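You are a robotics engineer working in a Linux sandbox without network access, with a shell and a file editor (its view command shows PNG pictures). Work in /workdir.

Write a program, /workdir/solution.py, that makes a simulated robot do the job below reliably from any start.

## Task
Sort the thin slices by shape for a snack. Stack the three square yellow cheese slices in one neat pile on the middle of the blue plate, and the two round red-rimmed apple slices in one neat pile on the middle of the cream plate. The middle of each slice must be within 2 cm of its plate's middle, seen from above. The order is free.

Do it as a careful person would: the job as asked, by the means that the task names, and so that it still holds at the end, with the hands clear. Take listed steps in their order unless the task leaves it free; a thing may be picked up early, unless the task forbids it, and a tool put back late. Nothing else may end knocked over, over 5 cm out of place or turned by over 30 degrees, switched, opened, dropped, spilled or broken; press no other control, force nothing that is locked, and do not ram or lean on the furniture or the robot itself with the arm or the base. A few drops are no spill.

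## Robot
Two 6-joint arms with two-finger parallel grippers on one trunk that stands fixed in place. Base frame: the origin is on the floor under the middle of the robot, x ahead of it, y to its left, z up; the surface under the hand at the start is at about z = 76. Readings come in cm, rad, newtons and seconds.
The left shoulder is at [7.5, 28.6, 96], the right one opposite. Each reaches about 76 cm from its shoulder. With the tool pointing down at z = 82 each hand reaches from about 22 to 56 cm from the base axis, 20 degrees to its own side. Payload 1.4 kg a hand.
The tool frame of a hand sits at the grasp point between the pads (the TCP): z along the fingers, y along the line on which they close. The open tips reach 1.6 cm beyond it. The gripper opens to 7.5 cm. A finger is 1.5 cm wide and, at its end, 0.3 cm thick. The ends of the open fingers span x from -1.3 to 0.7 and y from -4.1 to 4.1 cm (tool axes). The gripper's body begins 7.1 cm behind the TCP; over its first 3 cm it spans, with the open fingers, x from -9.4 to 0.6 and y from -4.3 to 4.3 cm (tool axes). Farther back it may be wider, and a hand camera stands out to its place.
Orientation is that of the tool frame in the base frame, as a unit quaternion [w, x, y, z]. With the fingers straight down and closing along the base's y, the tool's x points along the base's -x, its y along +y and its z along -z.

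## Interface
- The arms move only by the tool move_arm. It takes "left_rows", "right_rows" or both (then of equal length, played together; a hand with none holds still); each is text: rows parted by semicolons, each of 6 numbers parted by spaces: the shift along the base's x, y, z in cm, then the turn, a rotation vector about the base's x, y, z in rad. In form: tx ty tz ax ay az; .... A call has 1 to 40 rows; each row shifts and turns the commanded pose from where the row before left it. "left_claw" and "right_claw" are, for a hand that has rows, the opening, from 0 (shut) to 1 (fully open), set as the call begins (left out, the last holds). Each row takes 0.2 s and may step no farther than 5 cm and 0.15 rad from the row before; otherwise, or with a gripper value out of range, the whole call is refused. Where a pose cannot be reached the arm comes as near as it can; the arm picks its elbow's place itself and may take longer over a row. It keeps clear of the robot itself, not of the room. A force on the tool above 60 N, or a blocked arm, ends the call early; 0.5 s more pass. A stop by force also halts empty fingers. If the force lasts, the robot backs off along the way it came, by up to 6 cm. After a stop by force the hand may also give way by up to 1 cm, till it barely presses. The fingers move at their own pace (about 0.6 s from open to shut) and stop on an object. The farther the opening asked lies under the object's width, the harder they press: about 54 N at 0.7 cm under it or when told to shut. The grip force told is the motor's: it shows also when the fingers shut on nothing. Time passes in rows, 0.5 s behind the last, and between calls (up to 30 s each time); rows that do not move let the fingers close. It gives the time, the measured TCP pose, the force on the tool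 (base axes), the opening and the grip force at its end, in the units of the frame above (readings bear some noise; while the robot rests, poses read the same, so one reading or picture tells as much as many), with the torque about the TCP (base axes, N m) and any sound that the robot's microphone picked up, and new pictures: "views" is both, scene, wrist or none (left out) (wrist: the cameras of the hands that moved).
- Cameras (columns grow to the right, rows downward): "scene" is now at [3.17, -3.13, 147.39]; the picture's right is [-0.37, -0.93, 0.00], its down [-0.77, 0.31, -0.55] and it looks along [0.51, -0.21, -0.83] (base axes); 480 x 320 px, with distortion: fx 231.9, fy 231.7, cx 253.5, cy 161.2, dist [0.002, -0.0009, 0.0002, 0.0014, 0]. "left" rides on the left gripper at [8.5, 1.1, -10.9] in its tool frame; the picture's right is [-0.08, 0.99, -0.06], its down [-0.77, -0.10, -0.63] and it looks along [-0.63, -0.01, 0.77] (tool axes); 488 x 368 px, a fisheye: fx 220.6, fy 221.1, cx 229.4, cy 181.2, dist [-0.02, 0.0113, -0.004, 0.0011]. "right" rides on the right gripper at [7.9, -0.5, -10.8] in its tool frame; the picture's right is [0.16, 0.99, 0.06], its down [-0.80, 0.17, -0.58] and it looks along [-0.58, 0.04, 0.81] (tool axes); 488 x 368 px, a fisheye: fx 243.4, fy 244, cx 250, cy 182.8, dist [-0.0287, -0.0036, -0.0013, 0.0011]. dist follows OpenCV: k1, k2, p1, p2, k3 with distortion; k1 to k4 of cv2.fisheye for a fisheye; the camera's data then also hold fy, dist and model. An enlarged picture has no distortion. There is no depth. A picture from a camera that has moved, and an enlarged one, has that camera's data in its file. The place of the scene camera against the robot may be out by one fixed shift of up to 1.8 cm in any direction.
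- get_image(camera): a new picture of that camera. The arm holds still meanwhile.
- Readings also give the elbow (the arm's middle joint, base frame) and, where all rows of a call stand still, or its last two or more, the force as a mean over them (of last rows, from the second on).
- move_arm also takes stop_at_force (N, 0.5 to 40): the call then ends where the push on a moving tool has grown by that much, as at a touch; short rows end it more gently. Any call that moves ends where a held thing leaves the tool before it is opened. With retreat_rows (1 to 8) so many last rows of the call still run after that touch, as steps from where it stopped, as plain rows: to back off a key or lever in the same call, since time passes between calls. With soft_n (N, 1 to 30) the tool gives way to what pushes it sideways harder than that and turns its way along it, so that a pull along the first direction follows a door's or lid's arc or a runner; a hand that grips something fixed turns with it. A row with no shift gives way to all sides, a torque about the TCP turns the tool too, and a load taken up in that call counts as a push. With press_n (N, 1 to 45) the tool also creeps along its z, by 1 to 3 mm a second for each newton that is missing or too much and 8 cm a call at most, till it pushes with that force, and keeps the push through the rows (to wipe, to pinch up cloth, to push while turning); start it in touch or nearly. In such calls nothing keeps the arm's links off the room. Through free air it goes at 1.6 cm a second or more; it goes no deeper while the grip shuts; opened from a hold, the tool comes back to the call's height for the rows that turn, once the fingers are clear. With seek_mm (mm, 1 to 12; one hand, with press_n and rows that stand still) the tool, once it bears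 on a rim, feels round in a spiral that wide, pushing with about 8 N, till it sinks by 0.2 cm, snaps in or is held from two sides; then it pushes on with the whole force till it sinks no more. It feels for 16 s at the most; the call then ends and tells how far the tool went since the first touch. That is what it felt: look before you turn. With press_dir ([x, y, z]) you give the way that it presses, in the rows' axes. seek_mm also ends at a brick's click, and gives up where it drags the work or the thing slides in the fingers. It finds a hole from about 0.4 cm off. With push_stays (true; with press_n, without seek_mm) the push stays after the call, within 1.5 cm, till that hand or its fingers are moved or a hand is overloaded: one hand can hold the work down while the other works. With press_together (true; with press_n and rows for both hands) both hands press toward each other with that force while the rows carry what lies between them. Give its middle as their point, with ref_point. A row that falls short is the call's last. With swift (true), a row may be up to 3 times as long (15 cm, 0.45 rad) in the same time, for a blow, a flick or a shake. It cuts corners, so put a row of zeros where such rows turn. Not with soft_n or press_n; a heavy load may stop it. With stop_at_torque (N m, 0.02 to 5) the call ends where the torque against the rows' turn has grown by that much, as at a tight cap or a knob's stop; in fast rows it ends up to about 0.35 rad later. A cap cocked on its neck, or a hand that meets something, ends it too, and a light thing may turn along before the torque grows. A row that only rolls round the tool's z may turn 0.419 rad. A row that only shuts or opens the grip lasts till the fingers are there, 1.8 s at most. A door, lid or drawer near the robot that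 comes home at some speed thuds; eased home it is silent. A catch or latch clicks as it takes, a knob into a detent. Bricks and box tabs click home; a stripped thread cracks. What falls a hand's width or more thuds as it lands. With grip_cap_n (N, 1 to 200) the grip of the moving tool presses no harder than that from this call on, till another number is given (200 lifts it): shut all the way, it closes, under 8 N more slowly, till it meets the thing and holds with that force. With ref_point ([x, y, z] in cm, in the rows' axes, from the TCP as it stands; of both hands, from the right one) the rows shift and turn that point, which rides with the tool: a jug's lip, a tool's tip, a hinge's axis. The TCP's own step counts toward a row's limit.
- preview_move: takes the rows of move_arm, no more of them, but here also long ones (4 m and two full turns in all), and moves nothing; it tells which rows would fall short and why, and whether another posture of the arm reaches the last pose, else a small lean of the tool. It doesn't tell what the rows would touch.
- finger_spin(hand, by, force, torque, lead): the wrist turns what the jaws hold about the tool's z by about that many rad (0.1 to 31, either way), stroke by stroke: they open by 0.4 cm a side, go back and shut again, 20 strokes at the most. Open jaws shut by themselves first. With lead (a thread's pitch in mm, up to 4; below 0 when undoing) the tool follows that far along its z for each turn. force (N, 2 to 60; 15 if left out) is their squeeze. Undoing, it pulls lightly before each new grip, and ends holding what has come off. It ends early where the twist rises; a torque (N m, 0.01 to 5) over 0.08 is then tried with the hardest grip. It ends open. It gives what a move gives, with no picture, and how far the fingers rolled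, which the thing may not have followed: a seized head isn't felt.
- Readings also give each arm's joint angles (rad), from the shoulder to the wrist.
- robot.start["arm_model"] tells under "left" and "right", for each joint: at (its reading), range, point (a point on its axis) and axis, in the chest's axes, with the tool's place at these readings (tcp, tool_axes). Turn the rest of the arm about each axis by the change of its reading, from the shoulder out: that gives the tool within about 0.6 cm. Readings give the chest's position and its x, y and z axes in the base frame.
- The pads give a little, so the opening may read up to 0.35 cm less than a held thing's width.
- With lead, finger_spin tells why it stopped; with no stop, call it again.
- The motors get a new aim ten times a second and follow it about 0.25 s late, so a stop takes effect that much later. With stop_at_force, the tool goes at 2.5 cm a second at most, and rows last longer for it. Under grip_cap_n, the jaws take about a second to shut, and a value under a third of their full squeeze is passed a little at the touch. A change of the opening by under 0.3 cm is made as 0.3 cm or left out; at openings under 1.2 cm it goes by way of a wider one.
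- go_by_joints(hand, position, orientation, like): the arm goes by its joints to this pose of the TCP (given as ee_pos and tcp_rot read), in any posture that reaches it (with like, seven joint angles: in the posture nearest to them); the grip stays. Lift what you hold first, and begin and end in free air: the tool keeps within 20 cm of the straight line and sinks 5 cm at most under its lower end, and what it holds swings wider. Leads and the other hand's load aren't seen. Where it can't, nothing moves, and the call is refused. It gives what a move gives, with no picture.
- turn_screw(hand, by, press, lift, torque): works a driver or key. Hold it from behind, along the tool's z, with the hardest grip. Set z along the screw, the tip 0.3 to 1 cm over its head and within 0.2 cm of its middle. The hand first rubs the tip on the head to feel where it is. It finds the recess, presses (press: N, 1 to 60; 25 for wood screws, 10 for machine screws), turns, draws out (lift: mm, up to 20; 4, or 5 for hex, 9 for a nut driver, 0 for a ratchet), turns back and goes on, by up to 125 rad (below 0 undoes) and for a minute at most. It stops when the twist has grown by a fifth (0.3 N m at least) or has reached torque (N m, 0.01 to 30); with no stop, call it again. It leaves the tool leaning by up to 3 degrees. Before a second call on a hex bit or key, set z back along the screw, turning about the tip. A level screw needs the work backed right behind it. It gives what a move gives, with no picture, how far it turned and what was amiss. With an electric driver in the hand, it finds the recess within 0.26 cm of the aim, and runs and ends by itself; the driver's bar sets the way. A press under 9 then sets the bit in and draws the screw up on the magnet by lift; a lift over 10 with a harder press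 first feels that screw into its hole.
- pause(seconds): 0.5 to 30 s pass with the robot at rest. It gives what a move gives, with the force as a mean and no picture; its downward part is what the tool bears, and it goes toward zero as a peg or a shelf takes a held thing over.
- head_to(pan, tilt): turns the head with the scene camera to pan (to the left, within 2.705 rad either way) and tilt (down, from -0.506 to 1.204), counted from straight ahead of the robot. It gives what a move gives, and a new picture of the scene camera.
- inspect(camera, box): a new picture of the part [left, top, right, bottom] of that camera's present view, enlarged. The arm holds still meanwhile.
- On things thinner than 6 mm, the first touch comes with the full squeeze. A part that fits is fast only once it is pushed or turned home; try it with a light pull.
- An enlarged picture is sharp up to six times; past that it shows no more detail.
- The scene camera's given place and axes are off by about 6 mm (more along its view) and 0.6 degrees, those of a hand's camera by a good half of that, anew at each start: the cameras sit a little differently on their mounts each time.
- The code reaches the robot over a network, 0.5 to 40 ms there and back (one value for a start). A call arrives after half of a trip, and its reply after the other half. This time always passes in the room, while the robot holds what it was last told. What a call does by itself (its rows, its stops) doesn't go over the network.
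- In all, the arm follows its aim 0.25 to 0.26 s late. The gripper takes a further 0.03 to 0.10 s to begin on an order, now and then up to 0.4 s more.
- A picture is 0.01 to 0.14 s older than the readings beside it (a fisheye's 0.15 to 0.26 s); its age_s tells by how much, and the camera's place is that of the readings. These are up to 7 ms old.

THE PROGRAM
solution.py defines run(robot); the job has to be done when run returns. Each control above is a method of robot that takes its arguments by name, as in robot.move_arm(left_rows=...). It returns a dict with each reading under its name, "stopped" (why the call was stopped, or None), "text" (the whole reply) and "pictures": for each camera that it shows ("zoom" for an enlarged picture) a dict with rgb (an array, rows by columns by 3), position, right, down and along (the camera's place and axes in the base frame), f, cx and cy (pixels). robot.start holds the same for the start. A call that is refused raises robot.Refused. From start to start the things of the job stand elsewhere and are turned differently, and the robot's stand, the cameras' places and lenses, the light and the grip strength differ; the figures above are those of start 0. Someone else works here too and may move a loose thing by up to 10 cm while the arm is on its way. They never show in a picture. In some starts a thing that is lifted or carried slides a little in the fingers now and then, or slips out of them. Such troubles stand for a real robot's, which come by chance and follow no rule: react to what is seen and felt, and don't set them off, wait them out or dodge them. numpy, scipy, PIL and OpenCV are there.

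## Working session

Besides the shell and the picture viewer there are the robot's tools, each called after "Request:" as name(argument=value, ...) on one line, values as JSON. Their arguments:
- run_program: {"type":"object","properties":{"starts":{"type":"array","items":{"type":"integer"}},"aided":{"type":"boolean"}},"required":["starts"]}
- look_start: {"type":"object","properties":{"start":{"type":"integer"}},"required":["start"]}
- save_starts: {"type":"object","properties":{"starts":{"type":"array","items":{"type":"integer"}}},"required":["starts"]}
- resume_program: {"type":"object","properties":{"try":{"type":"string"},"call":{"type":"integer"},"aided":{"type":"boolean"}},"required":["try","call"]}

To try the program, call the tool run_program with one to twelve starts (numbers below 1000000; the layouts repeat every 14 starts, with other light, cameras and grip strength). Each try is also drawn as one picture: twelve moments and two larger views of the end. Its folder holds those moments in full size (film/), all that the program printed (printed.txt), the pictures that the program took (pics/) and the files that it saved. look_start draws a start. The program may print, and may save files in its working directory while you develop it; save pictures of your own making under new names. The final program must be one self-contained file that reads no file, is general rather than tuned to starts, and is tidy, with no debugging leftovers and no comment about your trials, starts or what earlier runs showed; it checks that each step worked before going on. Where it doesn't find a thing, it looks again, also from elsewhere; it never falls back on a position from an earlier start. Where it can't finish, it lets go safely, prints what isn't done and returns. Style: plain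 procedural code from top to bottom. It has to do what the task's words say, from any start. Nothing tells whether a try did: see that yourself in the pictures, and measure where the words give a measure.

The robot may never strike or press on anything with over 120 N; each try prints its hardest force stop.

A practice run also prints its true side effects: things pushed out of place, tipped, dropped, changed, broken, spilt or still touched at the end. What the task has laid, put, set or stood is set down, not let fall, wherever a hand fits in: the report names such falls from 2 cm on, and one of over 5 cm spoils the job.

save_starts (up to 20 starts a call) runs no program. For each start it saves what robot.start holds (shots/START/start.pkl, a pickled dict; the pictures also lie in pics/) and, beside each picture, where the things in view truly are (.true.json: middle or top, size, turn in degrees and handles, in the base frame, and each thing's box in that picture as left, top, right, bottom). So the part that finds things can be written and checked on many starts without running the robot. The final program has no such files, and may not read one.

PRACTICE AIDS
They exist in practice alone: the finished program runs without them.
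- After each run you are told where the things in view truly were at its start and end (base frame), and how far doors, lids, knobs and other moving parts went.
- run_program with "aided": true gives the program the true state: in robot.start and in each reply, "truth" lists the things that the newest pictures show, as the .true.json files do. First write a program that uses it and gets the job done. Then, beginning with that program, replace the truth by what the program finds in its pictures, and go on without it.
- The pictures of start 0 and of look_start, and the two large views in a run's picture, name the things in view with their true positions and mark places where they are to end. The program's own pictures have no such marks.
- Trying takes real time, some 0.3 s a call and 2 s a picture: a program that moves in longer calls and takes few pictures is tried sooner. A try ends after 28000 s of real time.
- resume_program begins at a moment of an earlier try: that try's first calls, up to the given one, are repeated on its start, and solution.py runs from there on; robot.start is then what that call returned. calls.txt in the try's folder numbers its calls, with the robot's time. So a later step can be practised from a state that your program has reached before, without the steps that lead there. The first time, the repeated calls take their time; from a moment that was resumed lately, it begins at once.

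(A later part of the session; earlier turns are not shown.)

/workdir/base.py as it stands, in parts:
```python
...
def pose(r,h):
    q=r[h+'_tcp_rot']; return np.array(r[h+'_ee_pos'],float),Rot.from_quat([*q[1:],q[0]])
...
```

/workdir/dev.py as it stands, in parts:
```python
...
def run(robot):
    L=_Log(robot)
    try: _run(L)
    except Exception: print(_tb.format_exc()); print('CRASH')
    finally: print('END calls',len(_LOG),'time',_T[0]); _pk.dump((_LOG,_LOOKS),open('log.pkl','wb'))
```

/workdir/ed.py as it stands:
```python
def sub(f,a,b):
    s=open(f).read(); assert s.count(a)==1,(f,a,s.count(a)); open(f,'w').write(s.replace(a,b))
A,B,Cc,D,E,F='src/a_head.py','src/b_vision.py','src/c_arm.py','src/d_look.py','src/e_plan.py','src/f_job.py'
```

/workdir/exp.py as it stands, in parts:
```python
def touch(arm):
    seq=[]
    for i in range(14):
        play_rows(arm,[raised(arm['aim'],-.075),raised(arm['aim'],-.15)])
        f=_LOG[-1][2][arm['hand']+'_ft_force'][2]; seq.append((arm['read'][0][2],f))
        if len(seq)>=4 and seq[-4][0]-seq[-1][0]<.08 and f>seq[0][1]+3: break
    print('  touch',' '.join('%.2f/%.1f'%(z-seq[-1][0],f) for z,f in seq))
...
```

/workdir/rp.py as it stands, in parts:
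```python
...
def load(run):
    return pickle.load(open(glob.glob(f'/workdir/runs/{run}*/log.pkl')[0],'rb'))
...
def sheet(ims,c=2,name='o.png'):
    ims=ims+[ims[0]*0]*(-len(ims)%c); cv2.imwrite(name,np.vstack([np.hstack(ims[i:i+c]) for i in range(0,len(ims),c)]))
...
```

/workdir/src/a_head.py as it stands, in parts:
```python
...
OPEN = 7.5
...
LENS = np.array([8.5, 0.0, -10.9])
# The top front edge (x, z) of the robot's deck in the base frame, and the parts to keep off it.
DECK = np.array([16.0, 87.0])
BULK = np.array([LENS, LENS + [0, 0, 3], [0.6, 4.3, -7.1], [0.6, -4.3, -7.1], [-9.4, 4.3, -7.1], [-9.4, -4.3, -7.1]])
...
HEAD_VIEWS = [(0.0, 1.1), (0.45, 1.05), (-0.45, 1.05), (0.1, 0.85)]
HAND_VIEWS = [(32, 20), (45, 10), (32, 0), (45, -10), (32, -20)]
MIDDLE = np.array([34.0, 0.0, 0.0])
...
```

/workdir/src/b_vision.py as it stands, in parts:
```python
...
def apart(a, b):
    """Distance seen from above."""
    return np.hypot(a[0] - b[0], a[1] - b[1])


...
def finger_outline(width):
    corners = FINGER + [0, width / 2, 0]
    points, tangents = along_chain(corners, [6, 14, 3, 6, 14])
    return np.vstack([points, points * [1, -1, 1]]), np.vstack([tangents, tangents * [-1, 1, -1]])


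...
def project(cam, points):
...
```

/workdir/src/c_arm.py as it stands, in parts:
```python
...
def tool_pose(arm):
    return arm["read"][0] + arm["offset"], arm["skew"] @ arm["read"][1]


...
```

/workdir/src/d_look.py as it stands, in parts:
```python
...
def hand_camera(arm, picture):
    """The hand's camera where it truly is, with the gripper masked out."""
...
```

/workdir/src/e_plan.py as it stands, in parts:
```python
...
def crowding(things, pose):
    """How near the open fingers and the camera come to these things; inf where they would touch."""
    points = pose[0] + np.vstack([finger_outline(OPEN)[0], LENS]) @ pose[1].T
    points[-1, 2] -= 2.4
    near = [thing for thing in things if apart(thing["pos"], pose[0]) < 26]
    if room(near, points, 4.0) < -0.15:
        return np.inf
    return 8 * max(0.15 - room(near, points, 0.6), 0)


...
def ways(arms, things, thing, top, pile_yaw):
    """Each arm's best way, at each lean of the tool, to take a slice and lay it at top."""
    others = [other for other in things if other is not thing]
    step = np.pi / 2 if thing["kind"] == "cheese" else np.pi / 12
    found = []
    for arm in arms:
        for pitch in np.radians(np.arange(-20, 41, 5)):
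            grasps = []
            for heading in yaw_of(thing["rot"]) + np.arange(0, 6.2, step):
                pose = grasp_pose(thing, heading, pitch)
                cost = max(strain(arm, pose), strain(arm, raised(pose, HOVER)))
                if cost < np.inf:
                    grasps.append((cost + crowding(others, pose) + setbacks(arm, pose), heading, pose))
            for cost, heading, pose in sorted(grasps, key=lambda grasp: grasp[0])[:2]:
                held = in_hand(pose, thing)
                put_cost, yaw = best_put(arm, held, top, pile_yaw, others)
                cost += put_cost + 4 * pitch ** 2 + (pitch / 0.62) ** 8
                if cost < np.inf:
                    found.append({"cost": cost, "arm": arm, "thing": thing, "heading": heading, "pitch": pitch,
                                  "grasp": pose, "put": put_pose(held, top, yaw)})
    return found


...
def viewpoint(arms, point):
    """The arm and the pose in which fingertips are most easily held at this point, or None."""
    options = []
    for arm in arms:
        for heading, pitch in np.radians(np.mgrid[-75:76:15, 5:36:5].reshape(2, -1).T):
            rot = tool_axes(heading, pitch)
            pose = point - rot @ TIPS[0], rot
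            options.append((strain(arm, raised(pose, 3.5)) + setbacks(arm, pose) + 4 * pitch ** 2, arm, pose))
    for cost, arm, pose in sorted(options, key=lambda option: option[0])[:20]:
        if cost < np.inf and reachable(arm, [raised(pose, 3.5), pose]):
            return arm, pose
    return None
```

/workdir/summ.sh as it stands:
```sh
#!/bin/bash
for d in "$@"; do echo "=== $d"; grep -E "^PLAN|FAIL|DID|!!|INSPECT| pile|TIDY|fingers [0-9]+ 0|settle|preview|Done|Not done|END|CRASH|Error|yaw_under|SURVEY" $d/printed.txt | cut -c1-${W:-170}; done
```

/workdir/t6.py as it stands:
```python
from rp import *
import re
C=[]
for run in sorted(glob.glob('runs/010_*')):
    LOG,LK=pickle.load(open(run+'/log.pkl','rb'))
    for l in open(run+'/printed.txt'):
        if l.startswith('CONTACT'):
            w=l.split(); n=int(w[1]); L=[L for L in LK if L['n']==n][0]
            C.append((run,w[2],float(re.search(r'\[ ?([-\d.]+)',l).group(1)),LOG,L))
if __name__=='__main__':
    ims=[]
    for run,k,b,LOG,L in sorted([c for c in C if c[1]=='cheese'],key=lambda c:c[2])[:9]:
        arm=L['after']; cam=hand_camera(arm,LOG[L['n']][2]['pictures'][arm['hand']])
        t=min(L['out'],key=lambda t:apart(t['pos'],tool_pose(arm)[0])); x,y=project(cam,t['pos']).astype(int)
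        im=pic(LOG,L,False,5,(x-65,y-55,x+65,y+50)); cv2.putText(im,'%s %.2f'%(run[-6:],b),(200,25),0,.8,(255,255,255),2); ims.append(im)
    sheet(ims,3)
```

View /workdir/runs/012_start6/pics/000_scene.png

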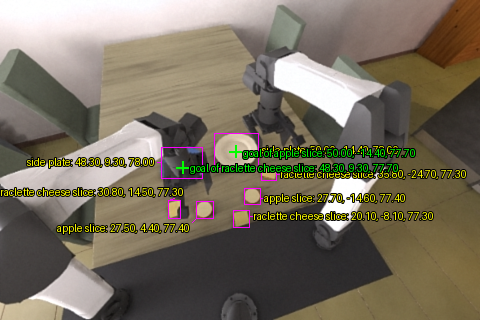

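```bash
cd /workdir && python - <<'EOF'
from ed import *
sub(A,"DECK = np.array([16.0, 87.0])","DECK = np.array([16.4, 86.0])")
sub(A,"HAND_VIEWS = [(32, 20), (45, 10), (32, 0), (45, -10), (32, -20)]","HAND_VIEWS = [(26, 12), (26, -12), (34, 28), (34, -28), (46, 12), (46, -12)]")
sub(E,"np.arange(-20, 41, 5)","np.arange(-35, 41, 5)")
sub(E,"np.mgrid[-75:76:15, 5:36:5]","np.mgrid[-75:76:15, -15:36:5]")
sub(E,'''    """How near the open fingers and the camera come to these things; inf where they would touch."""
    points = pose[0] + np.vstack([finger_outline(OPEN)[0], LENS]) @ pose[1].T
    points[-1, 2] -= 2.4
''','''    """How near the open gripper and its camera come to these things; inf where they would touch."""
    points = pose[0] + np.vstack([finger_outline(OPEN)[0], BULK[2:], LENS]) @ pose[1].T
    points[-5:, 2] -= [0.5, 0.5, 0.5, 0.5, 2.4]
''')
EOF
OMP_NUM_THREADS=1 python tplan.py 0 1 | grep -E "STUCK|p35|p40|p-"
```

```text
6  | rA p10 h69 c0.8, lC p5 h2 c1.4, rA p5 h60 c1.4, rC* p0 h-31 c4.2, lC p10 h-30 c0.8, rC* p-30 h-5 c7.0, lC p10 h-30 c0.9
10  | rA p10 h65 c0.7, lC p20 h-24 c1.6, rA p-15 h58 c1.9, lC p20 h-70 c2.1, rC* p-5 h7 c5.3, lC p20 h-15 c1.7
```

```bash
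cd /workdir && sed -i 's/|settle|preview|/|settle|/; s/|SURVEY"/"/' summ.sh && python - <<'EOF'
from ed import *
sub('dev.py',"    finally: print('END calls',len(_LOG),'time',_T[0]);","    finally: print('END calls',len(_LOG),'time',_T[0]); print(' '*3000);")
EOF
cat src/*.py dev.py > solution.py
```

```text
(no output)
```

Request:
run_program(starts=[6,10,12,2], aided=true)

```text
start 6: the program ran to its end; ended at 812 s after 543 calls; force stops 0; side effects: none; picture: runs/013_start6/film.png
truly, at the start (base frame, cm): raclette cheese slice middle [30.8, 14.5, 77.3], turned -178.0 degrees; side plate middle [48.3, 9.3, 78.0], turned 161.0 degrees; raclette cheese slice middle [20.1, -8.1, 77.3], turned -5.0 degrees; raclette cheese slice middle [35.8, -24.7, 77.3], turned 59.0 degrees; apple slice middle [27.5, 4.4, 77.4], turned 174.0 degrees; side plate middle [50.0, -14.4, 78.0], turned -179.0 degrees; apple slice middle [27.7, -14.6, 77.4], turned 165.0 degrees
truly, at the end (base frame, cm): raclette cheese slice middle [48.8, 10.7, 77.8], turned 121.0 degrees; side plate middle [48.9, 11.0, 78.0], turned 163.0 degrees; raclette cheese slice middle [49.0, 11.3, 79.4], turned -57.0 degrees; raclette cheese slice middle [49.1, 10.9, 78.6], turned 121.0 degrees; apple slice middle [50.3, -15.0, 78.8], turned 132.0 degrees; side plate middle [50.3, -14.9, 78.0], turned -175.0 degrees; apple slice middle [50.2, -14.9, 77.9], turned -160.0 degrees

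start 10: the program ran to its end; ended at 456 s after 300 calls; force stops 0; side effects: none; picture: runs/013_start10/film.png
truly, at the start (base frame, cm): raclette cheese slice middle [32.6, 15.5, 77.3], turned 110.0 degrees; side plate middle [54.7, 7.6, 78.0], turned 59.0 degrees; raclette cheese slice middle [32.5, -2.1, 77.3], turned 156.0 degrees; raclette cheese slice middle [30.2, -16.8, 77.3], turned 97.0 degrees; apple slice middle [28.8, 7.3, 77.4], turned -40.0 degrees; side plate middle [45.4, -15.6, 78.0], turned 175.0 degrees; apple slice middle [22.9, -10.6, 77.4], turned -107.0 degrees
truly, at the end (base frame, cm): raclette cheese slice middle [54.4, 7.8, 78.6], turned 151.0 degrees; side plate middle [54.7, 7.6, 78.0], turned 59.0 degrees; raclette cheese slice middle [54.3, 7.7, 77.8], turned 152.0 degrees; raclette cheese slice middle [54.3, 7.9, 79.4], turned 150.0 degrees; apple slice middle [45.2, -15.5, 77.9], turned -100.0 degrees; side plate middle [45.4, -15.6, 78.0], turned 175.0 degrees; apple slice middle [45.2, -15.6, 78.8], turned -63.0 degrees

start 12: the program ran to its end; ended at 1008 s after 657 calls; force stops 0; side effects: none; picture: runs/013_start12/film.png
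truly, at the start (base frame, cm): raclette cheese slice middle [47.2, 20.5, 76.3], turned 24.0 degrees; side plate middle [58.3, 2.6, 77.0], turned -169.0 degrees; raclette cheese slice middle [31.9, -5.9, 76.3], turned 30.0 degrees; raclette cheese slice middle [39.5, -28.0, 76.3], turned 102.0 degrees; apple slice middle [42.6, 4.3, 76.4], turned -30.0 degrees; side plate middle [56.0, -21.1, 77.0], turned 176.0 degrees; apple slice middle [34.4, -16.2, 76.4], turned 147.0 degrees
truly, at the end (base frame, cm): raclette cheese slice middle [58.3, 2.7, 77.6], turned 57.0 degrees; side plate middle [58.3, 2.6, 77.0], turned -169.0 degrees; raclette cheese slice middle [58.3, 2.5, 76.8], turned 58.0 degrees; raclette cheese slice middle [58.5, 2.6, 78.4], turned -124.0 degrees; apple slice middle [56.3, -21.0, 76.9], turned -72.0 degrees; side plate middle [56.0, -21.1, 77.0], turned 176.0 degrees; apple slice middle [55.5, -21.0, 77.8], turned 88.0 degrees

start 2: the program ran to its end; ended at 459 s after 310 calls; force stops 0; side effects: none; picture: runs/013_start2/film.png
truly, at the start (base frame, cm): raclette cheese slice middle [31.8, 19.8, 76.0], turned 163.0 degrees; side plate middle [50.9, 5.3, 76.7], turned 165.0 degrees; raclette cheese slice middle [24.9, 0.9, 76.0], turned -108.0 degrees; raclette cheese slice middle [32.6, -25.7, 76.0], turned 46.0 degrees; apple slice middle [33.4, 7.1, 76.0], turned -167.0 degrees; side plate middle [50.3, -16.2, 76.7], turned 91.0 degrees; apple slice middle [30.8, -14.5, 76.0], turned 130.0 degrees
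truly, at the end (base frame, cm): raclette cheese slice middle [51.4, 5.2, 76.5], turned 153.0 degrees; side plate middle [50.9, 5.3, 76.7], turned 165.0 degrees; raclette cheese slice middle [50.9, 5.6, 77.3], turned -25.0 degrees; raclette cheese slice middle [50.8, 5.3, 78.1], turned 157.0 degrees; apple slice middle [50.4, -16.3, 76.5], turned 149.0 degrees; side plate middle [50.3, -16.2, 76.7], turned 91.0 degrees; apple slice middle [50.3, -16.2, 77.4], turned 70.0 degrees
```

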